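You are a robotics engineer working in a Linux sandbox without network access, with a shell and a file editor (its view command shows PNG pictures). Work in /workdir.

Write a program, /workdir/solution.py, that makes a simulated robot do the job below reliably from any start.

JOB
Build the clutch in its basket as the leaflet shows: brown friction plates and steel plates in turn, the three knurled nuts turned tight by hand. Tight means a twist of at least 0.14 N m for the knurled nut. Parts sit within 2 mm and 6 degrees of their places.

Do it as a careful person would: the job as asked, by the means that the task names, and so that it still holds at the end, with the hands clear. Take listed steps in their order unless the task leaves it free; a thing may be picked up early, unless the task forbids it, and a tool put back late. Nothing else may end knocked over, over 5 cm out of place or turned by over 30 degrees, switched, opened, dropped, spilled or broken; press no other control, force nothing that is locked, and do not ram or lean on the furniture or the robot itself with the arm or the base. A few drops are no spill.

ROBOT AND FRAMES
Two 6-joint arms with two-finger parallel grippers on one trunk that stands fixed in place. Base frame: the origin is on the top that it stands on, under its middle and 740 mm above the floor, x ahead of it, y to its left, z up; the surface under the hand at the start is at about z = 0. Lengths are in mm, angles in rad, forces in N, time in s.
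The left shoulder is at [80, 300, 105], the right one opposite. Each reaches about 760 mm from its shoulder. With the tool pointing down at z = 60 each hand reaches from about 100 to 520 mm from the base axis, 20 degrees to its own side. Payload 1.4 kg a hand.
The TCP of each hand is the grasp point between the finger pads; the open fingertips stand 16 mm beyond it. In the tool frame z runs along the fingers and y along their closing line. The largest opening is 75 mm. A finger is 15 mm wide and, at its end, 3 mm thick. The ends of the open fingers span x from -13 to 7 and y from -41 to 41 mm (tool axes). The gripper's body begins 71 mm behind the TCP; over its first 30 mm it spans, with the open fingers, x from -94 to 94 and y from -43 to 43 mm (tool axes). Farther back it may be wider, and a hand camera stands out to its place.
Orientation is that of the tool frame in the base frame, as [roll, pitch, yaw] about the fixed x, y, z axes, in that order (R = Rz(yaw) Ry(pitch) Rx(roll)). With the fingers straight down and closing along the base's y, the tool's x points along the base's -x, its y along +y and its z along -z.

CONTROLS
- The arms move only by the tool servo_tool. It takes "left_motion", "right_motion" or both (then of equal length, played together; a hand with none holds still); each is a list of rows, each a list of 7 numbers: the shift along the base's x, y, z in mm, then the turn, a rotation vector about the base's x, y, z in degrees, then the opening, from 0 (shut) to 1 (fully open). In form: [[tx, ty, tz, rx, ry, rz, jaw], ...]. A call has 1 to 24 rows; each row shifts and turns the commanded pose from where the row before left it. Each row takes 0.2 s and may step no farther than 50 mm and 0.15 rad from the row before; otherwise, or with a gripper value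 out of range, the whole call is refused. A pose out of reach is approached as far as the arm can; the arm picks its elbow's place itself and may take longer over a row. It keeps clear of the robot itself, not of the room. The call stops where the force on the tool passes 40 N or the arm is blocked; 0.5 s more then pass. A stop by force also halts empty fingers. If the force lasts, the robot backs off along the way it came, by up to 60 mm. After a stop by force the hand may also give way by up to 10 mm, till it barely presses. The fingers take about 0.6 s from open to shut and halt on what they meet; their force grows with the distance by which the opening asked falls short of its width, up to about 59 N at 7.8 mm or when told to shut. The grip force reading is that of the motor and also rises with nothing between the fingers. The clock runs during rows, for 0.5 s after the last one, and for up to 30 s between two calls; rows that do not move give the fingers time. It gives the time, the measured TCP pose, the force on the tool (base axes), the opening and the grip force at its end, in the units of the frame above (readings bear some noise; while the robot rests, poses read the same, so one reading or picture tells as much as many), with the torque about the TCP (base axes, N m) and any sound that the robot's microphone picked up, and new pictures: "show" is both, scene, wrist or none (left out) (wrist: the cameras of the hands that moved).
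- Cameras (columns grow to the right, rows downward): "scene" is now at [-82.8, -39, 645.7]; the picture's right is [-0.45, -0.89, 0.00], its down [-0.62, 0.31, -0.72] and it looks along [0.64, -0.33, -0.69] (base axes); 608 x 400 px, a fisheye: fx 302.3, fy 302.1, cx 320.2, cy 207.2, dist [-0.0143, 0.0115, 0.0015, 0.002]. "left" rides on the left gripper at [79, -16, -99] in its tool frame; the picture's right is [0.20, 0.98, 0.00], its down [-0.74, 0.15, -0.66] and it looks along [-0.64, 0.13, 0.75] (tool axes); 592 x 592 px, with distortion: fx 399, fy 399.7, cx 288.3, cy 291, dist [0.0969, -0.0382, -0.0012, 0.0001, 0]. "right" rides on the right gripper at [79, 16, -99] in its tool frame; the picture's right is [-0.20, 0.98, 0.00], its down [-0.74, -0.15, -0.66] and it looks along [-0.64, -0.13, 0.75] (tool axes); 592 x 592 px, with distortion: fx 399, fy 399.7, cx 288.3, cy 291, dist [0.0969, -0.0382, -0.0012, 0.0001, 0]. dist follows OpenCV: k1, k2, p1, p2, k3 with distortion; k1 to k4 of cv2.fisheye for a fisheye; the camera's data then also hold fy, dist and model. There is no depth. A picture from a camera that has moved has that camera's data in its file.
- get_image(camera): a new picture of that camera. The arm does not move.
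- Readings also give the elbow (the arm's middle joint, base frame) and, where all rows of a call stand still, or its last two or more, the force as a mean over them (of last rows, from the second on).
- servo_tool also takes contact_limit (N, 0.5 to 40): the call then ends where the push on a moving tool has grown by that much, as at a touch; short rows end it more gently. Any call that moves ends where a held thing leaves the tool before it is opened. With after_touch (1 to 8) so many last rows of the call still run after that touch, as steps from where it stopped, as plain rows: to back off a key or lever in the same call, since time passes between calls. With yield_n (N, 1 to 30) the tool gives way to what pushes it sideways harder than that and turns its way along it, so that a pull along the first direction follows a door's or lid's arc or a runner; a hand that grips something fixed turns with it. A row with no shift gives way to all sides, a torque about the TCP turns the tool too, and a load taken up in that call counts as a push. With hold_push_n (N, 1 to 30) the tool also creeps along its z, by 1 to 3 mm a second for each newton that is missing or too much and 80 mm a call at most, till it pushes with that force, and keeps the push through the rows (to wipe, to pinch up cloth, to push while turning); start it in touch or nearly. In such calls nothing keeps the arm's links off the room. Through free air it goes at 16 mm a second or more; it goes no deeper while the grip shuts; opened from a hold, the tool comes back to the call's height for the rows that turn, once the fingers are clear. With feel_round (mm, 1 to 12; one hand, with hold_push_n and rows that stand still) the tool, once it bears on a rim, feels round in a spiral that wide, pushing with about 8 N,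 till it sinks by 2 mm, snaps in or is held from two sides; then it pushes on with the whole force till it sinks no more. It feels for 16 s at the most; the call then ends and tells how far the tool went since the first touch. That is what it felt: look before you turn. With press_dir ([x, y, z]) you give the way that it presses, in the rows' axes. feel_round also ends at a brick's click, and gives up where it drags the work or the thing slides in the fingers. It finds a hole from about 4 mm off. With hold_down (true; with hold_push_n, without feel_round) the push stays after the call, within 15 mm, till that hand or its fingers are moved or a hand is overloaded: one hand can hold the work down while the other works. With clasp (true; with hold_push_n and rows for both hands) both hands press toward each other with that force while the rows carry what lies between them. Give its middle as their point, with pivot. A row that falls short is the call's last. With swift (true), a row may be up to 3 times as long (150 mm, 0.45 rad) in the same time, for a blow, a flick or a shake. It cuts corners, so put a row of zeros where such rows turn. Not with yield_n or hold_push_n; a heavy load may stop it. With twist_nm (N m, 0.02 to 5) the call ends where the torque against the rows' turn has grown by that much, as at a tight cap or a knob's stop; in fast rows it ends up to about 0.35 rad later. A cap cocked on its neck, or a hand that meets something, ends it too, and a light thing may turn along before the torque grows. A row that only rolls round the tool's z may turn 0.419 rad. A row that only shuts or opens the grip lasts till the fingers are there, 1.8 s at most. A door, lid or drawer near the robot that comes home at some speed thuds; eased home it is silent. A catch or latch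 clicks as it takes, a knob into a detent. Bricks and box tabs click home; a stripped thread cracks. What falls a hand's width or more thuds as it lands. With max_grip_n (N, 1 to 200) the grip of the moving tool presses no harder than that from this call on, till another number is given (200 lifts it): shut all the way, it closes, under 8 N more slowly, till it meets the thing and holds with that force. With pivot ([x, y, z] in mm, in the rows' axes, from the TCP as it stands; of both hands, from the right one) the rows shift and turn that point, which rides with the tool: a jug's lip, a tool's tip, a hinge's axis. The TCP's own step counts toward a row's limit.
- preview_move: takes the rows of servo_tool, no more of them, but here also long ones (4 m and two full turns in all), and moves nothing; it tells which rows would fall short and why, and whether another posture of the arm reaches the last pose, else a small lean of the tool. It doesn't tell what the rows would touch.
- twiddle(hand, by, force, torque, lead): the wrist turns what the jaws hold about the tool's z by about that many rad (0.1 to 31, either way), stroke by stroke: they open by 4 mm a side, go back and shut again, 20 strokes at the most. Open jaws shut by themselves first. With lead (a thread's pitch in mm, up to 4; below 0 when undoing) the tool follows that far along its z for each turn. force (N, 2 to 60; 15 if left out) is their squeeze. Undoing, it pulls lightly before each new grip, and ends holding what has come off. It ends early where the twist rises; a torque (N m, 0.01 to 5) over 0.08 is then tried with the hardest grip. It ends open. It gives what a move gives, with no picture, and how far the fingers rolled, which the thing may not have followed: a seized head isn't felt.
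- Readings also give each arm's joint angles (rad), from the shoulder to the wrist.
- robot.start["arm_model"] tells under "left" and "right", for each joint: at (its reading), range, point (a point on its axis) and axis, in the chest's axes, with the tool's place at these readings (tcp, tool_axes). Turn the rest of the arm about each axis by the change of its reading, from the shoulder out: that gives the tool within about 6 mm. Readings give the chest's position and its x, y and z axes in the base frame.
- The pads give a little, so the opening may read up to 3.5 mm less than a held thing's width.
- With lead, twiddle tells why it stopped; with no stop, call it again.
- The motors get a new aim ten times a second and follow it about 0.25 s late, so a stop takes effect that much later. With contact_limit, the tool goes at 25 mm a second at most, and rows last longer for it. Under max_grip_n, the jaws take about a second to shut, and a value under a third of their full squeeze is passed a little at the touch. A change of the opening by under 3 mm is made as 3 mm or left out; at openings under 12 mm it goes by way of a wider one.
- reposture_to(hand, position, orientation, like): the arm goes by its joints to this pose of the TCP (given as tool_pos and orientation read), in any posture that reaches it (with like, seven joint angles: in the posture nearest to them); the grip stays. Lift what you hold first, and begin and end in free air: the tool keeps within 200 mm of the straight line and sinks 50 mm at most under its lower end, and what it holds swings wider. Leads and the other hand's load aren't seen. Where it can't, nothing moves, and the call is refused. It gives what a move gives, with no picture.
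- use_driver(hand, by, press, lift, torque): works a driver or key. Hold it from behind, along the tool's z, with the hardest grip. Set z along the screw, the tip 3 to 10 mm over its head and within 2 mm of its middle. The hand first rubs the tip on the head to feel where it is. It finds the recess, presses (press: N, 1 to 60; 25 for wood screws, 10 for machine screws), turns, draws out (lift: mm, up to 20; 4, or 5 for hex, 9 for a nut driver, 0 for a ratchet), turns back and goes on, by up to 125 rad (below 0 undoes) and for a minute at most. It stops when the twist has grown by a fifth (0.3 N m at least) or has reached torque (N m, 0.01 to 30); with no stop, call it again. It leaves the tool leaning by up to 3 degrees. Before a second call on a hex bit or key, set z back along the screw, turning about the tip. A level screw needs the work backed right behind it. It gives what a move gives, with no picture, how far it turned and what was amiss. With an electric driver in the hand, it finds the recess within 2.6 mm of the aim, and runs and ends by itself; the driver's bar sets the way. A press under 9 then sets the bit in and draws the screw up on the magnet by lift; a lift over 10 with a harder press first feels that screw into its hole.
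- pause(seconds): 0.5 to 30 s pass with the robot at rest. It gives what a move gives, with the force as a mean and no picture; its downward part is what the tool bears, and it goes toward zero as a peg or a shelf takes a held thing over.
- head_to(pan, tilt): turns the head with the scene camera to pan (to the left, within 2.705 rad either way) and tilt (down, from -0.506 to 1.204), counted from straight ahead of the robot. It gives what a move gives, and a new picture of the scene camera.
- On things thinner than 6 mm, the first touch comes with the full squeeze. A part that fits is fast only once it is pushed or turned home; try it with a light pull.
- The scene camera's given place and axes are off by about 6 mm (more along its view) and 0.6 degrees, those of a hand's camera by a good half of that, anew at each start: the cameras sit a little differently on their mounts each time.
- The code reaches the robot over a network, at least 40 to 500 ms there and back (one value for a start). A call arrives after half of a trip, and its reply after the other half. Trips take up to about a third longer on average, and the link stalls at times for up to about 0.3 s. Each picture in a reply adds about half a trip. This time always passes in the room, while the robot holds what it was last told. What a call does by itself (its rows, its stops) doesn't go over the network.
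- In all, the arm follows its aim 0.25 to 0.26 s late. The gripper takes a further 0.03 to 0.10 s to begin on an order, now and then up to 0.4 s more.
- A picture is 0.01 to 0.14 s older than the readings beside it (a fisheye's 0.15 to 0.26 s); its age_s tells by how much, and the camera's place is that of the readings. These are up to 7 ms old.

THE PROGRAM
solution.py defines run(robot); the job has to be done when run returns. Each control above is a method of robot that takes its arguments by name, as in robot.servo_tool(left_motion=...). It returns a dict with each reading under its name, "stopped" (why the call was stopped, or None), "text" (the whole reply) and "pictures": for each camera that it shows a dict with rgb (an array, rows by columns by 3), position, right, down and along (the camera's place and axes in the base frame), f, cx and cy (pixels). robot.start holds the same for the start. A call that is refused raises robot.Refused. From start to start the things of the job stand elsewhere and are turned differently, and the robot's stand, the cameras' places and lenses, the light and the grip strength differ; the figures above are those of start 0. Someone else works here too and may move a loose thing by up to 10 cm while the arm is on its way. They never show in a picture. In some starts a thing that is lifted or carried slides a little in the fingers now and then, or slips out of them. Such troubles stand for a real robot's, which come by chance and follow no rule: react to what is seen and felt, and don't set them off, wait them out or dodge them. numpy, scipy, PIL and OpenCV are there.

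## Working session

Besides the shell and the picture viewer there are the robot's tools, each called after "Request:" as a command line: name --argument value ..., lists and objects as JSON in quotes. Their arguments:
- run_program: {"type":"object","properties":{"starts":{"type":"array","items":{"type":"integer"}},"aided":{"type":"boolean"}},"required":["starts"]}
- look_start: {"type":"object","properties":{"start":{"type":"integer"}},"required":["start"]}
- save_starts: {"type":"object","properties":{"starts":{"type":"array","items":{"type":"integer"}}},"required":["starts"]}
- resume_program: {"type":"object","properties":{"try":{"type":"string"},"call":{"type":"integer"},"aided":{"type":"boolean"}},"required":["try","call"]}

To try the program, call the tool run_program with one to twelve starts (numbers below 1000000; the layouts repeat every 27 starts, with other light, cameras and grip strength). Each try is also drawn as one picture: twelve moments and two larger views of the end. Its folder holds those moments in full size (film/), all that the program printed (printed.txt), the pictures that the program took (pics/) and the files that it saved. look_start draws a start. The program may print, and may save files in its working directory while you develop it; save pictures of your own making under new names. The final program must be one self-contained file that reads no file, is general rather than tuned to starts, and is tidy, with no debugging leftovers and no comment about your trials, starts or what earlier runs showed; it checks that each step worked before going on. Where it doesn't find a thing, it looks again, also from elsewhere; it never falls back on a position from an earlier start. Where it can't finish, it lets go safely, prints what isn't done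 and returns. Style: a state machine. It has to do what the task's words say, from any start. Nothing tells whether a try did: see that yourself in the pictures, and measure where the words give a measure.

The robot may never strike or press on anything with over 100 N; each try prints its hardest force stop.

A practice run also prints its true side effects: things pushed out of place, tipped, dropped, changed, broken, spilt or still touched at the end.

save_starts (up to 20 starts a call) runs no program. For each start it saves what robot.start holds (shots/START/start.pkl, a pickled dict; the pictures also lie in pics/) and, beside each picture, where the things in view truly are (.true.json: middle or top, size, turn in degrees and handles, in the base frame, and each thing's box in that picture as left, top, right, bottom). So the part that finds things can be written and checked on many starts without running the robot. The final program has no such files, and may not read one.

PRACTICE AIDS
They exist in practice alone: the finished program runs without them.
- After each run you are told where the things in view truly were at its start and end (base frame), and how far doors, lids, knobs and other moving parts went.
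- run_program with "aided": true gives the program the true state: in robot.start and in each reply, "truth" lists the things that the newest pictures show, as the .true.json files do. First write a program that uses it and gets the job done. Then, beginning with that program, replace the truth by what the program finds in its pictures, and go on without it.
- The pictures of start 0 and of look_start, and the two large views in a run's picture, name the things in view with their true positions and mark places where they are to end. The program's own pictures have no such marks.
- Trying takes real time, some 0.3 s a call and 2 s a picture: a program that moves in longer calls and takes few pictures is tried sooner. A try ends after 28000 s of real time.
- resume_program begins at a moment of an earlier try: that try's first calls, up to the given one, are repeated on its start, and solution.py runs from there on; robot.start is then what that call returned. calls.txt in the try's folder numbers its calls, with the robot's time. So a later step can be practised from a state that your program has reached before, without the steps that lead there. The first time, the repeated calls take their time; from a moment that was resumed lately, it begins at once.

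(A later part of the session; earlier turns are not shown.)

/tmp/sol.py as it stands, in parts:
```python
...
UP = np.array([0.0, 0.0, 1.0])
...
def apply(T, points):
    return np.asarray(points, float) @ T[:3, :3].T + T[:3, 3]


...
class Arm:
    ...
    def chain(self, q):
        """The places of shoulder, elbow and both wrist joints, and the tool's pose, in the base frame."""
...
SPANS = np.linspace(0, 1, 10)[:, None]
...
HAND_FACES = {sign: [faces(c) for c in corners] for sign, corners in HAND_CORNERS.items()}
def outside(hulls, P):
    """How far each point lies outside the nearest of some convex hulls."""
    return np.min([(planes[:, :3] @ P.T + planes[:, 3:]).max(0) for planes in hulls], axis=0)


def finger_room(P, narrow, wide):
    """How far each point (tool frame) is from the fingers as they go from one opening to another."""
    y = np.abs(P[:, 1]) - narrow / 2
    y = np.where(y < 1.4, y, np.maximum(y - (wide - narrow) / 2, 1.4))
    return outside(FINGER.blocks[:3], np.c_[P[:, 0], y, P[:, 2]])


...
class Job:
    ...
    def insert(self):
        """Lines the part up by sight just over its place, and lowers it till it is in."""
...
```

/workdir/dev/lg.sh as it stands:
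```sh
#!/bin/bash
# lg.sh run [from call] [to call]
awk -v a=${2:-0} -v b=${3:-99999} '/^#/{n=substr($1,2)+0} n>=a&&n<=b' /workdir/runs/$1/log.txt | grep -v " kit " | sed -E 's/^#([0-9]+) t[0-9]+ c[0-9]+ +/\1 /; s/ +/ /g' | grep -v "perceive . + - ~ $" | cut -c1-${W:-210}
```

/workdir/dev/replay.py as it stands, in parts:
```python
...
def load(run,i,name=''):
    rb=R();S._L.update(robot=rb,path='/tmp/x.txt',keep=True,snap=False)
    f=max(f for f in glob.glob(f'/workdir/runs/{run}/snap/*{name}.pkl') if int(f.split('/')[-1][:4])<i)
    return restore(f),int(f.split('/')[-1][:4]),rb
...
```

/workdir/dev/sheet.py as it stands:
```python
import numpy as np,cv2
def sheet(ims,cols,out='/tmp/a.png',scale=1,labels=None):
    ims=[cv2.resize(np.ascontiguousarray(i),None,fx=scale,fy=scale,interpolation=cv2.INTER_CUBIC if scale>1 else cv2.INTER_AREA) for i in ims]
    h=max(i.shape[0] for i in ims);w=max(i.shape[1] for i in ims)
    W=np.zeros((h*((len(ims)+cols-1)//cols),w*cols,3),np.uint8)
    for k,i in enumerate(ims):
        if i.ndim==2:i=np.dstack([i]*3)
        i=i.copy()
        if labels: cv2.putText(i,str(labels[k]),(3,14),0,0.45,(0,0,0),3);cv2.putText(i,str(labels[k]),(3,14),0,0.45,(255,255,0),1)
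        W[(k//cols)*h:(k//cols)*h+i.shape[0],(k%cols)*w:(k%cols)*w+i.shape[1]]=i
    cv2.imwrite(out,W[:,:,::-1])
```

```bash
cd /workdir && python - <<'EOF'
import sys; sys.path.insert(0,'/workdir/dev')
from replay import *
job,n,rb=load('016_start40',613);w=job.world
def gaps(arm,q):
    joints,T=arm.chain(q)
    foot, upper_arm = (apply(inv(T), P) for P in (arm.foot - SPANS * 105 * UP, joints[0] + SPANS * (joints[1] - joints[0])))
    body, camera = ([planes] for planes in HAND_FACES[arm.sign])
    pole=apply(inv(T),np.c_[0*SPANS,0*SPANS,600*SPANS])
    return np.array([outside(body, np.vstack([foot, upper_arm])).min() - 65, outside(camera, foot).min() - 46,outside(camera, upper_arm).min() - 30, finger_room(foot, 60, 60).min() - 60, outside(body,pole).min(),outside(camera,pole).min(),norm(joints[3][:2]),norm(joints[2][:2])])
print(gaps(w.left,np.array([-1.206,.204,2.18,1.349,1.599,-.049])))
print(gaps(w.right,np.array([2.108,-0.213,1.897,1.422,1.597,0.96])))
EOF
W=200 dev/lg.sh 016_start40 | grep "ret(1[23]" | grep -v plan | cut -c1-180 | head -24
```

```text
[ 33.04  59.96   4.95  11.62 340.61 348.1  548.21 589.3 ]
[ 54.47 130.32 127.84  74.1   69.32 168.53 124.49 126.02]
25 perceive r + pin(121.7,-52.6,10.0 t0 y-0)s1.5 ret(134.7,164.5,22.0 t0 y0)s1.2 - pin(142.9,120.0,11.3 t28 y-120)s0.6 ~ 
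46 perceive r + ret(134.7,115.0,22.0 t1 y0)s1.9 - ~ 
280 perceive r + ret(134.9,214.5,22.0 t0 y0)s1.5 - spr(194.1,273.6,13.8 t0 y-0)s1.4 ~ 
319 == inspect ret(135.1,115.3,22.0 t1 y0)s2.1TRUE(135.0,115.0,22.0 t0 y-90 z[20.0, 24.0]) 
321 == grasp ret(134.9,115.0,22.0 t1 y0)s2.3TRUE(135.0,115.0,22.0 t0 y-90 z[20.0, 24.0]) 
341 == inspect ret(134.9,164.8,22.0 t0 y-0)s2.0TRUE(135.0,165.0,22.0 t0 y-90 z[20.0, 24.0]) 
343 == grasp ret(135.0,165.2,22.0 t0 y-0)s2.3TRUE(135.0,165.0,22.0 t0 y-90 z[20.0, 24.0]) 
399 == inspect ret(135.1,215.0,22.0 t1 y-0)s2.0TRUE(135.0,215.0,22.0 t0 y-90 z[20.0, 24.0]) 
401 == grasp ret(134.8,214.6,22.0 t1 y-0)s2.2TRUE(135.0,215.0,22.0 t0 y-90 z[20.0, 24.0]) 
416 == inspect ret(134.8,214.6,22.0 t1 y-0)s2.2TRUE(126.0,212.0,22.0 t90 y-58 z[10.0, 34.0]) 
420 perceive r + - ret(134.8,214.6,22.0 t1 y-0)s2.2 ~ 
453 perceive r + ret(139.4,-410.4,8.2 t29 y-34)s0.9 - ~ 
453 == inspect ret(139.4,-410.4,8.2 t29 y-34)s0.9TRUE none 
455 perceive r + - ret(139.4,-410.4,8.2 t29 y-34)s0.9 ~ 
492 perceive l + ret(130.6,206.9,10.2 t95 y-153)s0.6 - ~ 
492 == inspect ret(130.6,206.9,10.2 t95 y-153)s0.6TRUE(126.0,212.0,22.0 t90 y-58 z[10.0, 34.0]) 
497 == make_room ret(130.6,206.9,10.2 t95 y-153)s0.6TRUE(126.0,212.0,22.0 t90 y-58 z[10.0, 34.0]) 
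497 == inspect ret(130.6,206.9,10.2 t95 y-153)s0.6TRUE(126.0,212.0,22.0 t90 y-58 z[10.0, 34.0]) 
499 == make_room ret(130.6,206.9,10.2 t95 y-153)s0.6TRUE(126.0,212.0,22.0 t90 y-58 z[10.0, 34.0]) 
499 == inspect ret(130.6,206.9,10.2 t95 y-153)s0.6TRUE(126.0,212.0,22.0 t90 y-58 z[10.0, 34.0]) 
501 == make_room ret(130.6,206.9,10.2 t95 y-153)s0.6TRUE(126.0,212.0,22.0 t90 y-58 z[10.0, 34.0]) 
501 == inspect ret(130.6,206.9,10.2 t95 y-153)s0.6TRUE(126.0,212.0,22.0 t90 y-58 z[10.0, 34.0]) 
503 == make_room ret(130.6,206.9,10.2 t95 y-153)s0.6TRUE(126.0,212.0,22.0 t90 y-58 z[10.0, 34.0]) 
```

```bash
cd /workdir && cat build.sh && wc -l src/*
```

```text
#!/bin/bash
# build.sh [dev main file]  -> solution.py ; dev/sol.py = src only ; dev/soldev.py = src + trace
cd /workdir
cat src/[a-z]_*.py > dev/sol.py
cat dev/sol.py dev/logproxy.py dev/trace.py > dev/soldev.py
if [ -n "$1" ]; then cat dev/soldev.py "$1" > /tmp/sol.py; else cp dev/sol.py /tmp/sol.py; fi
python -m py_compile /tmp/sol.py && cp /tmp/sol.py solution.py
   105 src/a_geometry.py
   270 src/b_shapes.py
   207 src/c_vision.py
   184 src/d_arm.py
   399 src/e_plan.py
   273 src/f_find.py
   292 src/g_world.py
   480 src/h_job.py
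  2210 total
```

```bash
cd /workdir && cat src/a_geometry.py src/b_shapes.py
```

```text
"""Builds the clutch in its basket: plates, pressure plate, bearing, pin, springs, retainers and nuts.

Everything is reckoned in the frame of the work fixture: the origin on the table under the basket,
x toward the racks, z up. Edge models of the fixture and of the parts are fitted to the pictures;
the fits on the fixture also correct the arms' readings. A state machine finds each part, clears it,
takes it, lines it up over its place by sight, sets it and checks it.
"""
from dataclasses import dataclass, field
from itertools import product

import cv2
import numpy as np
from numpy import cos, pi, radians, sin
from numpy.linalg import inv, norm
from scipy.spatial import ConvexHull, cKDTree

# ---------------------------------------------------------------- geometry

UP = np.array([0.0, 0.0, 1.0])
DOWN = np.diag([-1.0, 1.0, -1.0])


def unit(v):
    v = np.asarray(v, float)
    return v / (norm(v, axis=-1, keepdims=True) + 1e-12)


def rx(a):
    return np.array([[1, 0, 0], [0, cos(a), -sin(a)], [0, sin(a), cos(a)]])


def ry(a):
    return np.array([[cos(a), 0, sin(a)], [0, 1, 0], [-sin(a), 0, cos(a)]])


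def rz(a):
    return np.array([[cos(a), -sin(a), 0], [sin(a), cos(a), 0], [0, 0, 1]])


def rot(v):
    return cv2.Rodrigues(np.array(v, float))[0]


def rotvec(R):
    v = np.array([R[2, 1] - R[1, 2], R[0, 2] - R[2, 0], R[1, 0] - R[0, 1]]) / 2
    c = (np.trace(R) - 1) / 2
    if c < -0.99:
        return cv2.Rodrigues(np.array(R, float))[0].ravel()
    return v * np.arctan2(norm(v), c) / norm(v) if norm(v) > 1e-9 else v


def swing(a, b):
    """The shortest turn that takes direction a to direction b."""
    a, b = unit(a), unit(b)
    axis = np.cross(a, b)
    if norm(axis) < 1e-6 and a @ b < 0:
        return rot(pi * unit(np.cross(a, [0.6, 0.8, 0.01])))
    return rot(unit(axis) * np.arctan2(norm(axis), a @ b))


def pose(R=None, p=(0, 0, 0)):
    T = np.eye(4)
    T[:3, 3] = p
    if R is not None:
        T[:3, :3] = R
    return T


def apply(T, points):
    return np.asarray(points, float) @ T[:3, :3].T + T[:3, 3]


def nudge(T, d):
    """T shifted by d[:3] and turned about its own origin by d[3:]."""
    return pose(rot(d[3:]) @ T[:3, :3], T[:3, 3] + d[:3])


def gap(A, B):
    """The nudge that takes A to B."""
    return np.r_[B[:3, 3] - A[:3, 3], rotvec(B[:3, :3] @ A[:3, :3].T)]


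def lifted(T, height):
    return pose(None, height * UP) @ T


def tilt(T):
    """Degrees between a thing's axis and the vertical."""
    return np.degrees(np.arccos(np.clip(T[2, 2], -1, 1)))


def spread(xy, z, lean, yaw):
    """A pose's covariance from its standard deviations in mm and degrees."""
    return np.diag(np.r_[xy, xy, z, radians([lean, lean, yaw])] ** 2)


def box(xs, ys, zs):
    """Corners of a box; the first four go round its face at zs[0]."""
    round_about = ((0, 0), (1, 0), (1, 1), (0, 1))
    return np.array([(xs[i], ys[j], z) for z in zs for i, j in round_about], float)


def faces(corners):
    return np.unique(ConvexHull(corners).equations.round(3), axis=0)


# ---------------------------------------------------------------- models of the things

class Shape:
    """A solid of turned profiles and convex blocks, with points along the edges that show."""

    def __init__(self, step=1.5):
        self.step = step
        self.points, self.tangents = np.zeros((0, 3)), np.zeros((0, 3))
        self.cones, self.blocks, self.corners, self.skins = [], [], [], {}

    def edge(self, points, tangents):
        self.points = np.vstack([self.points, points])
        self.tangents = np.vstack([self.tangents, tangents])
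        return self

    def circle(self, r, z, at=(0, 0), arc=(0, 360)):
        first, last = radians(arc)
        n = max(4, int(max(r, 3) * (last - first) / self.step))
        a = first + (np.arange(n) + 0.5) * (last - first) / n
        return self.edge(np.c_[at[0] + r * cos(a), at[1] + r * sin(a), 0 * a + z], np.c_[-sin(a), cos(a), 0 * a])

    def line(self, a, b):
        a, b = np.array(a, float), np.array(b, float)
        n = max(1, int(norm(b - a) / self.step + 0.37))
        return self.edge(a + np.outer((np.arange(n) + 0.5) / n, b - a), np.tile(unit(b - a), (n, 1)))

    def lathe(self, profile, rims, at=(0, 0), sides=True):
        """A profile of (r, z) turned about the vertical; rims lists the profile's points that show as edges."""
        for k in rims:
            self.circle(*profile[k], at)
        self.cones += [(*at, *a, *b, sides) for a, b in zip(profile, profile[1:])]
        return self

    def block(self, corners, edges=(), turn=0):
        corners = np.array(corners, float) @ rz(radians(turn)).T
        self.corners.append(corners)
        self.blocks.append(faces(corners))
        for path in edges:
            for a, b in zip(path, path[1:]):
                self.line(corners[a], corners[b])
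        return self

    def outline(self, eye):
        """Edge points and tangents, with the flanks of the turned solids as they show from the eye."""
        points, tangents = [self.points], [self.tangents]
        for x, y, r0, z0, r1, z1, sides in self.cones:
            if not sides or z1 - z0 < 1.4:
                continue
            e = eye[:2] - (x, y)
            k = (r0 + (r1 - r0) * (eye[2] - z0) / (z1 - z0)) / (norm(e) + 1e-9)
            if abs(k) >= 1:
                continue
            n = max(1, int((z1 - z0) / self.step + 0.37))
            for a in np.arctan2(e[1], e[0]) + np.array([-1, 1]) * np.arccos(k):
                low, high = (np.array([x + r * cos(a), y + r * sin(a), z]) for r, z in ((r0 + .02, z0), (r1 + .02, z1)))
                points.append(low + np.outer((np.arange(n) + 0.5) / n, high - low))
                tangents.append(np.tile(unit(high - low), (n, 1)))
        return np.vstack(points), np.vstack(tangents)

    def hides(self, eye, P, grow=-0.15):
        """Which of the points P the solid hides from the eye."""
        length = norm(eye - P, axis=1)
        D = (eye - P) / length[:, None]
        hidden = np.zeros(len(P), bool)
        with np.errstate(all='ignore'):
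            for x, y, r0, z0, r1, z1, _ in self.cones:
                X, Y = P[:, 0] - x, P[:, 1] - y
                if abs(z1 - z0) < 1e-3:
                    t = (z0 - P[:, 2]) / D[:, 2]
                    r = np.hypot(X + t * D[:, 0], Y + t * D[:, 1])
                    hidden |= (t > 0.5) & (t < length) & (r > min(r0, r1)) & (r < max(r0, r1))
                    continue
                slope = (r1 - r0) / (z1 - z0)
                r, w = r0 + slope * (P[:, 2] - z0), slope * D[:, 2]
                a, b = D[:, 0] ** 2 + D[:, 1] ** 2 - w * w, X * D[:, 0] + Y * D[:, 1] - r * w
                root = np.sqrt(b * b - a * (X * X + Y * Y - r * r))
                for t in ((root - b) / a, (-root - b) / a):
                    z = P[:, 2] + t * D[:, 2]
                    hidden |= (t > 0.5) & (t < length) & (z > min(z0, z1)) & (z < max(z0, z1))
            for planes in self.blocks:
                d = planes[:, :3] @ D.T
                t = (grow - planes[:, :3] @ P.T - planes[:, 3:]) / np.where(np.abs(d) < 1e-9, 1e-9, d)
                hidden |= np.maximum(np.where(d < 0, t, 0).max(0), 0) < np.minimum(np.where(d < 0, 1e9, t).min(0), length)
        return hidden

    def skin(self, step):
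        """Points all over the surface, about a step apart."""
        if step not in self.skins:
            points = []
            for x, y, r0, z0, r1, z1, _ in self.cones:
                for t in np.linspace(0, 1, int(np.hypot(r1 - r0, z1 - z0) / step) + 2):
                    r = r0 + t * (r1 - r0)
                    a = np.linspace(0, 2 * pi, int(2 * pi * r / step) + 6, endpoint=False)
                    points.append(np.c_[x + r * cos(a), y + r * sin(a), 0 * a + z0 + t * (z1 - z0)])
            for corners in self.corners:
                for a, b, c in corners[ConvexHull(corners).simplices]:
                    n = int(max(norm(a - b), norm(b - c), norm(c - a)) / step) + 2
                    s, t = (g.ravel() for g in np.meshgrid(*[np.linspace(0, 1, n)] * 2))
                    points.append((a + np.outer(s, b - a) + np.outer(t, c - a))[s + t < 1.0001])
            points = np.vstack(points)
            self.skins[step] = points[np.unique((points / (0.6 * step)).round(), axis=0, return_index=True)[1]]
        return self.skins[step]

    def size(self):
        """Centre and radius of a ball round the solid."""
        if 'ball' not in self.skins:
            points = self.skin(8)
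            centre = (points.min(0) + points.max(0)) / 2
            self.skins['ball'] = centre, norm(points - centre, axis=1).max() + 2
        return self.skins['ball']


POSTS = [rz(k * 2 * pi / 3) @ [26.45, 0, 0] for k in range(3)]
HUB_TOP, STUD_TOP, STACK_FLOOR = 57.45, 102.0, 36.5
PITCH = 1.0                     # of the studs' thread


def base_shape():
    s = Shape().block(box((-67.85, 67.85), (-67.85, 67.85), (7, 0)), [(0, 1, 2, 3, 0)])
    for at in product((-60.4, 60.4), repeat=2):
        s.circle(4.2, 7.3, at)
    return s


def basket_shape():
    s = Shape().lathe([(63.5, 7), (63.5, 19), (58, 19), (58, 24), (0, 24)], (), sides=False)
    s.lathe([(51, 35.5), (51, STACK_FLOOR), (34.1, STACK_FLOOR), (34.1, 54.5), (32, HUB_TOP), (0, HUB_TOP)],
            (1, 3, 4), sides=False)
    levels = ((52.5, 8.93, 24), (57.55, 8.93, 24), (52.5, 8.93, 57.8), (57.55, 8.93, 57.8),
              (55.15, 14.65, 62), (57.55, 14.65, 62))
    for k, side in product(range(6), (1, -1)):
        corners = []
        for r, half_slot, z in levels:
            a = pi / 6 - np.arcsin(half_slot / r)
            corners += [(r, 0, z), (r * cos(a), side * r * sin(a), z)]
        s.block(corners, [(1, 5, 9, 11, 7, 3), (4, 5, 7), (8, 9), (10, 11)], 60 * k)
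    spline = [(r, y, z) for z in (STACK_FLOOR, 53.75) for r in (33.1, 37.8) for y in (-4.5, 4.5)]
    spline += [(r, y, HUB_TOP) for r in (33.5, 31.5) for y in (-0.6, 0.6)]
    for k in range(12):
        s.block(spline, [(2, 6, 8), (3, 7, 9), (6, 7), (2, 3)], 15 + 30 * k)
    for post in POSTS:
        s.lathe([(5, HUB_TOP), (5, 86.5), (3, 88.5), (3, 101.3), (2.3, STUD_TOP), (0, STUD_TOP)], (0, 1, 4), post[:2])
    return s


def stand_shape():
    s = Shape(2).lathe([(24, 0), (24, 3), (0, 3)], (1,)).circle(3, 3.2)
    for k in range(3):
        s.block(box((20, 55), (-3, 3), (12, 0)), [(0, 1, 2, 3, 0), (1, 5), (2, 6)], 120 * k)
    return s


def rack_shape():
    s = Shape(3).block(box((-22, 22), (-150, 150), (12, 0)), [(0, 1, 2, 3, 0)])
    for at in product((-16, 16), (-144, 144)):
        s.circle(2.7, 12.2, at)
    return s


def friction_shape():
    s = Shape().lathe([(51, -1.5), (51, 1.5), (38.5, 1.5), (38.5, -1.5), (51, -1.5)], ())
    s.circle(50.3, 1.5).circle(39, 1.5)
    for k in range(6):
        s.block(box((50.4, 57.5), (-7.75, 7.75), (1.5, -1.5)), [(0, 1, 2, 3)], 30 + 60 * k)
    for k in range(24):
        R = rz(radians(15 * k + 0.9))
        s.line(R @ [39, 0, 1.5], R @ [50.3, 0, 1.5])
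    return s


def steel_shape():
    s = Shape().lathe([(51, -1), (51, 1), (38.5, 1), (38.5, -1), (51, -1)], (0, 1))
    tooth = [(r, y, z) for z in (1, -1) for r, y in ((38.3, 3.65), (35, 3.25), (35, -3.25), (38.3, -3.65))]
    for k in range(12):
        s.circle(38.5, 1, arc=(30 * k + 5.4, 30 * k + 24.6)).block(tooth, [(0, 1, 2, 3)], 30 * k)
    return s


def pressure_shape():
    s = Shape().lathe([(0, -10), (51, -10), (51, -4), (15.7, -4), (15.7, 10), (14.3, 10), (13.3, 9), (13.3, 5), (0, 5)],
                      (1, 2, 3, 4, 5))
    for post in POSTS:
        s.circle(5.55, -4, post[:2])
    return s


def finger_shape(width):
    sections = ((16, -5, 7, 0, 2.8), (-10.5, -27.6, 6.6, 0.7, 7.7), (-35, -50.1, 6.9, 2.4, 17.6), (-71, -94, 7, 0, 18))
    s = Shape(1)
    for side in (1, -1):
        rings = [box((x0, x1), side * (width / 2 + np.array([y0, y1])), (z,)) for z, x0, x1, y0, y1 in sections]
        for k, edges in enumerate(([(4, 0, 1, 2, 6)], [(0, 4), (2, 6)], [])):
            s.block(np.vstack(rings[k:k + 2]), edges)
    return s


def turned(profile, rims):
    return Shape(0.8).lathe(profile, rims)


@dataclass(eq=False)
class Kind:
    """A kind of part. Its origin is its middle, its z the axis that points up once it is built in."""
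    name: str
    count: int
    shape: Shape
    radius: float
    half: float                 # half of its height
    colour: str
    bites: tuple                # how far below its top the fingertips reach, best first
    waist: tuple = None         # radius and middle height of the band that the fingers hold
    fold: int = 0               # degrees after which it looks the same again; 0 if it is round
    either_way: bool = True     # the same when upside down


FRICTION = Kind('friction plate', 4, friction_shape(), 51, 1.5, 'brown', (5.5, 2.6), fold=60)
STEEL = Kind('steel plate', 3, steel_shape(), 51, 1, 'metal', (5, 1.7), fold=30)
PRESSURE = Kind('pressure plate', 1, pressure_shape(), 51, 10, 'metal', (10, 7), (15.7, 4), 120, False)
BEARING = Kind('release bearing', 1, turned(
    [(4.9, -5), (12.3, -5), (13, -4.4), (13, 4.4), (12.9, 5), (10.6, 5), (7.3, 5), (4.9, 5), (4.9, -5)], (0, 1, 4, 5, 6, 7))
    .circle(10.6, -5).circle(7.3, -5), 13, 5, 'metal', (5.5, 7.5, 3.8), (13, 0))
PIN = Kind('lifter pin', 1, turned(
    [(0, -10), (4.55, -10), (4.55, -1.1), (7.4, -1.1), (7.4, 8.9), (5.9, 9.85), (0, 9.85)], (1, 3, 5)),
    7.5, 10, 'grey', (9, 6), (7.5, 4), either_way=False)
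SPRING = Kind('spring', 3, turned(
    [(5.7, -14), (8.25, -14), (8.1, -13), (8.1, 13), (8.4, 14), (5.7, 14), (5.7, -14)], (0, 1, 4, 5)),
    8.5, 14, 'red', (11, 7), (8.5, 5))
RETAINER = Kind('spring retainer', 3, turned(
    [(4.05, -2), (9.3, -2), (9.8, -1.6), (9.8, 1.6), (9.95, 2), (4.05, 2), (3.3, 0.8), (3.3, -0.8), (4.05, -2)], (0, 1, 4, 5)),
    10, 2, 'grey', (6.5, 3.6), (10, 0))
NUT = Kind('knurled nut', 3, turned(
    [(3, -7), (6.1, -7), (6.1, -3.4), (9.4, -3.4), (9.85, -2.8), (9.85, 6.4), (9.6, 7), (3, 7), (3, -7)], (0, 1, 2, 3, 6, 7)),
    10, 7, 'yellow', (9.5, 6), (10, 2), either_way=False)
PLATES = (FRICTION, STEEL, PRESSURE)
SMALL = (BEARING, PIN, SPRING, RETAINER, NUT)

BASE, BASKET, STAND, RACK = base_shape(), basket_shape(), stand_shape(), rack_shape()
STANDS = list(product((-110, 30), (-305, -165, 165, 305)))
FIXED = ([(BASE, pose())] + [(STAND, pose(None, (x, y, 0))) for x, y in STANDS]
         + [(RACK, pose(None, (135, y, 0))) for y in (-240, 240)])
POCKETS = {NUT: [(135, -y, 10) for y in (115, 165, 215)], RETAINER: [(135, y, 20) for y in (115, 165, 215)]}

# The bench that the fixture is screwed to, and what stands on it.
BENCH = np.array([(-360, -700), (420, 700)])
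WALL = Shape().block(box((415, 440), (-760, 760), (0, 500)))
BINS = Shape().block(box((226, 405), (-625, -398), (0, 78)))
LEAFLET = Shape(5).block([(x, y, z) for x, z in ((0, 0), (134, 265), (193, 0)) for y in (-210, 210)], [(0, 1, 3, 2, 0)])
POLE = Shape().lathe([(52, 0), (52, 12), (32, 12), (32, 620), (0, 620)], ())
ARM_PLATE = Shape().block(box((-38, 38), (-104, 104), (0, 5)))
ARM_FOOT = Shape().lathe([(45, 0), (45, 110), (0, 110)], ())
ARM_COLUMN = Shape().lathe([(45, 0), (45, 70), (68, 140), (68, 420), (0, 420)], ())


@dataclass(eq=False)
class Part:
    kind: Kind
    T: np.ndarray
    sure: float = 0.0           # pixels to a millimetre in the best picture that its model has fitted
    view: np.ndarray = None     # the camera's pose in the last picture that showed it
    score: float = 0.0          # how well its model fitted there
    built: bool = False
    tries: int = 0
    moves: int = 0              # how often it has been put down
    barred: list = field(default_factory=list)   # tool poses that have failed on it

    @property
    def p(self):
        return self.T[:3, 3]
```

```bash
cd /workdir && cat src/c_vision.py
```

```text
# ---------------------------------------------------------------- pictures and edge fits

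@dataclass
class Fit:
    T: np.ndarray
    score: float = 0.0          # how much of the outline lies on edges of the picture
    count: int = 0              # edge points in sight
    info: np.ndarray = None     # what the picture tells of the pose (an inverse covariance)


class View:
    """A picture, its lens, its camera's pose T, and the known solids that may stand in front of things."""

    def __init__(self, picture):
        self.rgb = np.ascontiguousarray(picture['rgb'])
        u, _, vt = np.linalg.svd(np.array([picture['right'], picture['down'], picture['along']], float).T)
        self.given = self.T = pose(u @ vt, picture['position'])
        self.focal = np.array([picture['f'], picture.get('fy', picture['f'])])
        self.centre = np.array([picture['cx'], picture['cy']])
        self.dist = np.array(picture['dist'], float)
        self.fisheye = picture['model'] == 'fisheye'
        self.soft = cv2.GaussianBlur(22 * np.sqrt(self.rgb.astype(np.float32) + 12), (0, 0), 0.7)
        self.solids, self.cache = [], {}

    @property
    def eye(self):
        return self.T[:3, 3]

    def project(self, P):
        X, k = (np.asarray(P, float) - self.eye) @ self.T[:3, :3], self.dist
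        if self.fisheye:
            r = np.hypot(X[..., 0], X[..., 1]) + 1e-9
            t = np.arctan2(r, X[..., 2])
            scale = t * np.polyval([k[3], k[2], k[1], k[0], 1], t * t) / r
            return X[..., :2] * scale[..., None] * self.focal + self.centre
        z = np.maximum(X[..., 2], 1e-3)
        x, y = X[..., 0] / z, X[..., 1] / z
        r2 = np.minimum(x * x + y * y, 1.6)
        g = 1 + r2 * (k[0] + r2 * (k[1] + r2 * k[4]))
        return np.stack([x * g + 2 * k[2] * x * y + k[3] * (r2 + 2 * x * x),
                         y * g + 2 * k[3] * x * y + k[2] * (r2 + 2 * y * y)], -1) * self.focal + self.centre

    def rays(self, uv):
        uv = np.asarray(uv, float)
        lens = np.array([[self.focal[0], 0, self.centre[0]], [0, self.focal[1], self.centre[1]], [0, 0, 1]])
        undistort = cv2.fisheye.undistortPoints if self.fisheye else cv2.undistortPoints
        flat = undistort(uv.reshape(-1, 1, 2), lens, self.dist).reshape(uv.shape)
        return unit(np.concatenate([flat, np.ones(flat.shape[:-1] + (1,))], -1)) @ self.T[:3, :3].T

    def ground(self, uv, z):
        """Where the pixels' rays meet the height z."""
        d = self.rays(uv)
        return self.eye + d * ((z - self.eye[2]) / np.minimum(d[..., 2], -1e-3))[..., None]

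    def scale(self, p):
        """Pixels to a millimetre at p."""
        return self.focal[0] / norm(p - self.eye)

    def framed(self, uv, border=3):
        return np.all((uv > border) & (uv < np.array(self.rgb.shape[1::-1]) - 1 - border), axis=-1)

    def behind(self, shape, T, P, grow=0.5):
        """Which points a solid hides."""
        centre, radius = shape.size()
        back = inv(T)
        eye, Q = apply(back, self.eye), apply(back, P)
        rays = unit(Q - eye)
        hidden = (centre - eye) @ (centre - eye) - (rays @ (centre - eye)) ** 2 < (radius + grow) ** 2
        if hidden.any():
            hidden[hidden] = shape.hides(eye, Q[hidden], grow)
        return hidden

    def shows(self, P, but=None):
        """Which points are in the picture, with no known solid (but those of one owner) in front of them."""
        seen = self.framed(self.project(P))
        if not seen.any():
            return seen
        middle = P[seen].mean(0)
        line, width = middle - self.eye, norm(P[seen] - middle, axis=1).max()
        for owner, shape, T in self.solids:
            centre, radius = shape.size()
            offset = apply(T, centre) - self.eye
            apart = norm(offset - line * np.clip(offset @ line / (line @ line), 0, 1))
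            if owner is not but and apart < radius + width:
                seen[seen] = ~self.behind(shape, T, P[seen])
        return seen

    def edges(self, shape, T, but=None):
        """The shape's edge points that are in sight, and their tangents, in its own frame."""
        eye = apply(inv(T), self.eye)
        P, D = shape.outline(eye)
        keep = norm(np.cross(unit(P - eye), D), axis=1) > 0.3
        keep[keep] = ~shape.hides(eye, P[keep])
        keep[keep] = self.shows(apply(T, P[keep]), but)
        return P[keep], D[keep]

    def trace(self, P, D):
        """Pixels and picture normals of edge points."""
        uv = self.project(P)
        return uv, unit(self.project(P + 0.2 * D) - uv)[:, ::-1] * [1, -1]

    def steps(self, uv, normal, reach):
        """The strongest changes of colour along each normal: their offsets and weights."""
        s = np.arange(-reach - 0.5, reach + 0.6, 0.5)
        line, along = uv[:, None] + s[:, None] * normal[:, None], 1.2 * normal[:, None, ::-1] * [1, -1]
        a, b, c = (sample(self.soft, line + k * along) for k in (-1, 0, 1))
        mean = (a + b + c) / 3
        g = np.maximum(norm(mean[:, 2:] - mean[:, :-2], axis=-1) - norm(c - a, axis=-1)[:, 1:-1] / 2.4, 0)
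        left, mid, right = g[:, :-2], g[:, 1:-1], g[:, 2:]
        peak = np.where((mid > left) & (mid >= right) & (mid > 3), mid, 0)
        at = s[2:-2] + 0.25 * (left - right) / np.minimum(left - 2 * mid + right, -1e-6) * (peak > 0)
        best = np.argsort(-peak, 1)[:, :4]
        peak = np.take_along_axis(peak, best, 1)
        return np.take_along_axis(at, best, 1), peak / (peak + 12)

    def fit(self, shape, T, cov, prior=None, sigmas=(4, 2.5, 1.5, 1, 0.7), but=None):
        """Draws the shape from T onto the picture's edges; cov is how far it may be from the prior pose."""
        prior, stiffness = T if prior is None else prior, inv(cov)
        for k, sigma in enumerate(sigmas):
            if k % 2 == 0:
                P, D = self.edges(shape, T, but)
            if len(P) < 8:
                return Fit(T)
            X = apply(T, P)
            uv, normal = self.trace(X, D @ T[:3, :3].T)
            at, strength = self.steps(uv, normal, int(2.5 * sigma + 2))
            G = np.stack([((self.project(X + 0.01 * e) - uv) * normal).sum(1) * 100 for e in np.eye(3)], 1)
            J, off, d = np.c_[G, np.cross(X - T[:3, 3], G)], gap(prior, T), np.zeros(6)
            for _ in range(8):
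                pull = strength * np.exp(-0.5 * ((at - (J @ d)[:, None]) / sigma) ** 2)
                total = pull.sum(1)
                found = total / (total + 0.25)
                weight = found / (2 * sigma ** 2)
                info = J.T @ (J * weight[:, None])
                d = np.linalg.solve(info + stiffness,
                                    J.T @ (weight * (pull * at).sum(1) / (total + 1e-9)) - stiffness @ off)
            T = nudge(T, d)
        return Fit(T, found.mean(), len(P), info)

    def grain(self):
        """The edges' directions as doubled angles, weighted by how clear the edges are."""
        if 'grain' not in self.cache:
            gx, gy = cv2.Sobel(self.soft, -1, 1, 0) / 8, cv2.Sobel(self.soft, -1, 0, 1) / 8
            xx, yy, xy = (gx * gx).sum(2), (gy * gy).sum(2), (gx * gy).sum(2)
            m = np.sqrt(xx + yy) + 1e-6
            weight = (m > 2) / ((m + 8) * m)
            self.cache['grain'] = cv2.GaussianBlur(np.dstack([(xx - yy) * weight, 2 * xy * weight]), (0, 0), 1.5)
        return self.cache['grain']

    def slide(self, shape, T, reach, but=None, level=False):
        """Slides the shape across the picture, by up to reach pixels, to where its outline matches best.

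        It swings about the eye, or with level it keeps its height and its turn.
        """
        P, D = self.edges(shape, T, but)
        if len(P) < 8:
            return Fit(T)
        uv, n = self.trace(apply(T, P), D @ T[:3, :3].T)
        pixel = uv.round().astype(int)
        (x0, y0), (x1, y1) = pixel.min(0), pixel.max(0) + 1
        template = np.zeros((y1 - y0, x1 - x0, 2), np.float32)
        np.add.at(template, (pixel[:, 1] - y0, pixel[:, 0] - x0),
                  np.c_[n[:, 0] ** 2 - n[:, 1] ** 2, 2 * n[:, 0] * n[:, 1]])
        padded = cv2.copyMakeBorder(self.grain(), *[reach] * 4, cv2.BORDER_CONSTANT)
        match = cv2.matchTemplate(padded[y0:y1 + 2 * reach, x0:x1 + 2 * reach], template, cv2.TM_CCORR) / len(P)
        _, score, _, place = cv2.minMaxLoc(match)
        if level:
            return Fit(pose(T[:3, :3], self.ground(self.project(T[:3, 3]) + place - reach, T[2, 3])), score, len(P))
        turn = swing(*self.rays([uv.mean(0), uv.mean(0) + place - reach]))
        return Fit(pose(turn, self.eye - turn @ self.eye) @ T, score, len(P))

    def search(self, shape, guesses, cov, reach, but=None, level=False):
        """The best fit from several guesses."""
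        slid = sorted((self.slide(shape, T, reach, but, level) for T in guesses), key=lambda f: -f.score)
        return max((self.fit(shape, f.T, cov, but=but) for f in slid[:4]), key=lambda f: f.score)


def sample(image, uv):
    uv = np.asarray(uv, np.float32)
    grid = uv if uv.ndim == 3 else uv[None]
    values = cv2.remap(image, grid[..., 0], grid[..., 1], cv2.INTER_LINEAR, borderMode=cv2.BORDER_REPLICATE)
    return values if uv.ndim == 3 else values[0]


class Fixture:
    """The basket with its base, the stands and the racks, fitted as one. The basket can turn on its base."""

    def __init__(self):
        self.basket = pose()

    @property
    def members(self):
        return [(BASKET, self.basket)] + FIXED

    def outline(self, eye):
        points, tangents = [], []
        for shape, T in self.members:
            own_eye = apply(inv(T), eye)
            P, D = shape.outline(own_eye)
            keep = ~shape.hides(own_eye, P)
            points.append(apply(T, P[keep]))
            tangents.append(D[keep] @ T[:3, :3].T)
        return np.vstack(points), np.vstack(tangents)

    def hides(self, eye, P):
        return (norm(P[:, :2], axis=1) > 66) & BASKET.hides(eye, P)
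```

```bash
cd /workdir && cat src/d_arm.py
```

```text
# ---------------------------------------------------------------- the arms

LOWEST = np.array([-2.583, -1.536, 0.27, -1.536, 0.035, -2.059])
HIGHEST = np.array([3.019, 2.059, 3.054, 1.536, 3.107, 2.059])
OPEN = 75.0
ROWS = 24

# An arm's errors: its stand (6), its joints' zeros (6), their sag (3), its hand (6), and what changes from place to place (6).
ERROR_SIZES = np.r_[12, 12, 8, radians([0.7, 0.7, 1.2]), radians([2.5] * 6), radians([0.5] * 3),
                    2, 2, 2, radians([0.6] * 3), 0.8, 0.8, 0.8, radians([0.25] * 3)]
LOCAL = slice(21, 27)


class Arm:
    """One arm: its kinematics, what has been learnt of their errors, and its moves."""

    def __init__(self, robot, hand):
        self.robot, self.hand, self.sign = robot, hand, 1 if hand == 'right' else -1
        self.foot = np.array([60.0, -300 * self.sign, 105])
        self.stand = pose()         # the robot's base frame in the fixture's frame
        self.errors, self.cov = np.zeros(27), np.diag(ERROR_SIZES ** 2)
        self.mount = None           # the camera in the tool frame
        self.calibrated = False
        self.jaw = OPEN
        self.q = self.cut_short = None
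        self.read(robot.start)
        self.aim = self.reading     # where the commands so far would bring the tool, as it is read

    # -- the arm as it is read

    def chain(self, q):
        """The places of shoulder, elbow and both wrist joints, and the tool's pose, in the base frame."""
        R = rz(self.sign * q[0])
        joints = [self.foot + R @ [20, 0, 0]]
        for angle, link in zip(q[1:4], ([0, 0, 264], [-60, 0, 245], [0, 0, 74])):
            R = R @ ry(angle)
            joints.append(joints[-1] + R @ link)
        R = R @ rx(self.sign * (q[4] - pi / 2)) @ rz(self.sign * q[5])
        return np.array(joints), pose(R, joints[-1] + R @ [44, 0, 166.3])

    def angles(self, T):
        """Joint angles for a tool pose in the base frame; beyond reach the elbow comes out straight."""
        R = T[:3, :3]
        wrist = T[:3, 3] - R @ [44, 0, 166.3] - self.foot
        azimuth = np.arctan2(wrist[1], wrist[0])
        local = rz(-azimuth) @ R
        lean, pitch = -np.arcsin(np.clip(local[1, 2], -1, 1)), np.arctan2(local[0, 2], local[2, 2]) % (2 * pi)
        rest = rx(-lean) @ ry(-pitch) @ local
        u, v = np.hypot(*wrist[:2]) - 20 - 74 * sin(pitch), wrist[2] - 74 * cos(pitch)
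        forearm = np.hypot(60, 245)
        bend = np.arccos(np.clip((u * u + v * v - 264 ** 2 - forearm ** 2) / (2 * 264 * forearm), -1, 1))
        shoulder = np.arctan2(u, v) - np.arctan2(forearm * sin(bend), 264 + forearm * cos(bend))
        elbow = bend + np.arctan2(60, 245)
        return np.array([self.sign * azimuth, shoulder, elbow, pitch - shoulder - elbow,
                         pi / 2 + self.sign * lean, self.sign * np.arctan2(rest[1, 0], rest[0, 0])])

    def read(self, reply):
        roll, pitch, yaw = reply[self.hand + '_orientation']
        reading = pose(rz(yaw) @ ry(pitch) @ rx(roll), reply[self.hand + '_tool_pos'])
        if self.q is not None:
            self.forget(norm(gap(self.reading, reading) * [1, 1, 1, 150, 150, 150]))
        self.reading, self.q = reading, self.angles(reading)
        self.width, self.force = reply[self.hand + '_width'], np.array(reply[self.hand + '_ft_force'])
        self.twist = -reading[:3, 2] @ reply[self.hand + '_moment']
        return reply

    # -- the arm as it truly stands

    @staticmethod
    def bent(q, errors):
        """How far the joints truly stand from their readings."""
        hand, forearm, upper_arm = 150 * sin(q[1:4].sum()), 250 * sin(q[1] + q[2] - 0.24), 264 * sin(q[1])
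        levers = np.array([upper_arm + forearm + hand, forearm + hand, hand]) / 400
        return errors[6:12] + np.r_[0, errors[12:15] * levers, 0, 0]

    def ends(self, errors):
        return nudge(self.stand, errors[:6]), nudge(pose(), errors[15:21] + errors[LOCAL])

    def tool(self, q=None, errors=None):
        """The tool's true pose at the readings q."""
        q, errors = self.q if q is None else q, self.errors if errors is None else errors
        stand, hand = self.ends(errors)
        return stand @ self.chain(q + self.bent(q, errors))[1] @ hand

    def joints(self, q):
        return apply(self.ends(self.errors)[0], self.chain(q + self.bent(q, self.errors))[0])

    def base(self):
        return apply(self.ends(self.errors)[0], self.foot)

    def solve(self, T, margin=0.04):
        """The readings at which the tool truly has the pose T, or None."""
        stand, hand = self.ends(self.errors)
        true = self.angles(inv(stand) @ T @ inv(hand))
        q = true - self.bent(true - self.bent(true, self.errors), self.errors)
        within = np.all(q > LOWEST + margin) and np.all(q < HIGHEST - margin) and true[2] > LOWEST[2]
        return q if within else None

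    def facing(self, p, pitch=0, roll=0):
        """A tool pose at p, leaning away from the arm's base by pitch degrees."""
        out = np.asarray(p, float) - self.base()
        return pose(rz(np.arctan2(out[1], out[0])) @ ry(-radians(pitch)) @ rz(radians(roll)) @ DOWN, p)

    def forget(self, travel):
        """What was learnt for one place fades as the arm moves on."""
        fade = np.ones(27)
        fade[LOCAL] = np.exp(-0.03 - travel / 120) if travel > 0.3 else 1
        self.errors = self.errors * fade
        self.cov = self.cov * np.outer(fade, fade) + np.diag((1 - fade ** 2) * ERROR_SIZES ** 2)

    def sensitivity(self):
        """How each error moves the fixture as the hand's camera sees it."""
        back = inv(self.tool())
        return np.array([gap(pose(), self.tool(errors=self.errors + 1e-4 * e) @ back) for e in np.eye(27)]).T / -1e-4

    def learn(self, J, fit):
        """Takes in where a picture shows the fixture."""
        S, gain, info = J @ self.cov @ J.T, self.cov @ J.T, 0.05 * fit.info
        self.errors = self.errors + gain @ np.linalg.solve(S, gap(pose(), fit.T))
        self.cov = self.cov - gain @ info @ inv(S @ info + np.eye(6)) @ gain.T
        self.cov = (self.cov + self.cov.T) / 2

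    # -- moves

    def play(self, path, trust=0.35, **options):
        """Runs through the joint readings in path, a row for each; with no path it stands still for a row.

        The joints trail their command. A share (trust) of what they then lack is taken as lasting, and is
        made up for in the next move.
        """
        poses = [self.chain(q)[1] for q in path] or [self.aim]
        while True:
            part, poses = poses[:ROWS], poses[ROWS:]
            steps = [gap(a, b) for a, b in zip([self.aim] + part, part)]
            rows = [[*map(float, np.r_[d[:3], np.degrees(d[3:])]), self.jaw / OPEN] for d in steps]
            reply = self.read(self.robot.servo_tool(**{self.hand + '_motion': rows}, **options))
            self.cut_short = reply['stopped'] or next((str(reply[k]) for k in reply if 'out of reach' in k), None)
            self.aim = self.reading if self.cut_short else part[-1]
            if self.cut_short or not poses:
                self.aim = nudge(self.aim, trust * gap(self.aim, self.reading))
                return reply

    def between(self, a, b, step, turn=0.138):
        """Joint readings from a to b, so that the tool steps no farther than step (mm) and turn (rad)."""
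        poses = [self.chain(a + t * (b - a))[1] for t in np.linspace(0, 1, 9)]
        steps = np.array([gap(A, B) for A, B in zip(poses, poses[1:])])
        n = int(8 * max(norm(steps[:, :3], axis=1).max() / step, norm(steps[:, 3:], axis=1).max() / turn)) + 1
        return [a + (b - a) * (k + 1) / n for k in range(n)]

    def follow(self, route, step=42, **options):
        """Goes through the joint readings of a route."""
        legs = zip([self.angles(self.aim)] + route, route)
        return self.play([q for a, b in legs for q in self.between(a, b, step)], **options)

    def glide(self, *goals, step=12, **options):
        """Goes in straight lines through true poses."""
        start, route = self.tool(self.angles(self.aim)), []
        for goal in goals:
            d = gap(start, goal)
            n = int(max(norm(d[:3]) / step, norm(d[3:]) / 0.12)) + 1
            route += [self.solve(nudge(start, d * (k + 1) / n), -0.01) for k in range(n)]
            start = goal
        if route[-1] is None:
            raise Trouble('the %s arm cannot reach that far' % self.hand)
        return self.follow([q for q in route if q is not None], **options)

    def settle(self, goal, sideways, upward, tries=3):
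        """Works off what the soft joints leave between the tool and its goal."""
        for _ in range(tries):
            d = gap(goal, self.tool())
            if norm(d[:2]) < sideways and abs(d[2]) < upward and norm(d[3:]) < radians(1):
                break
            self.aim = nudge(self.aim, 0.5 * gap(self.aim, self.reading))
            self.glide(goal)

    def grip(self, width, **options):
        self.jaw = float(np.clip(width, 0, OPEN))
        return self.play([], 0, **options)


class Trouble(Exception):
    """A step did not work."""
```

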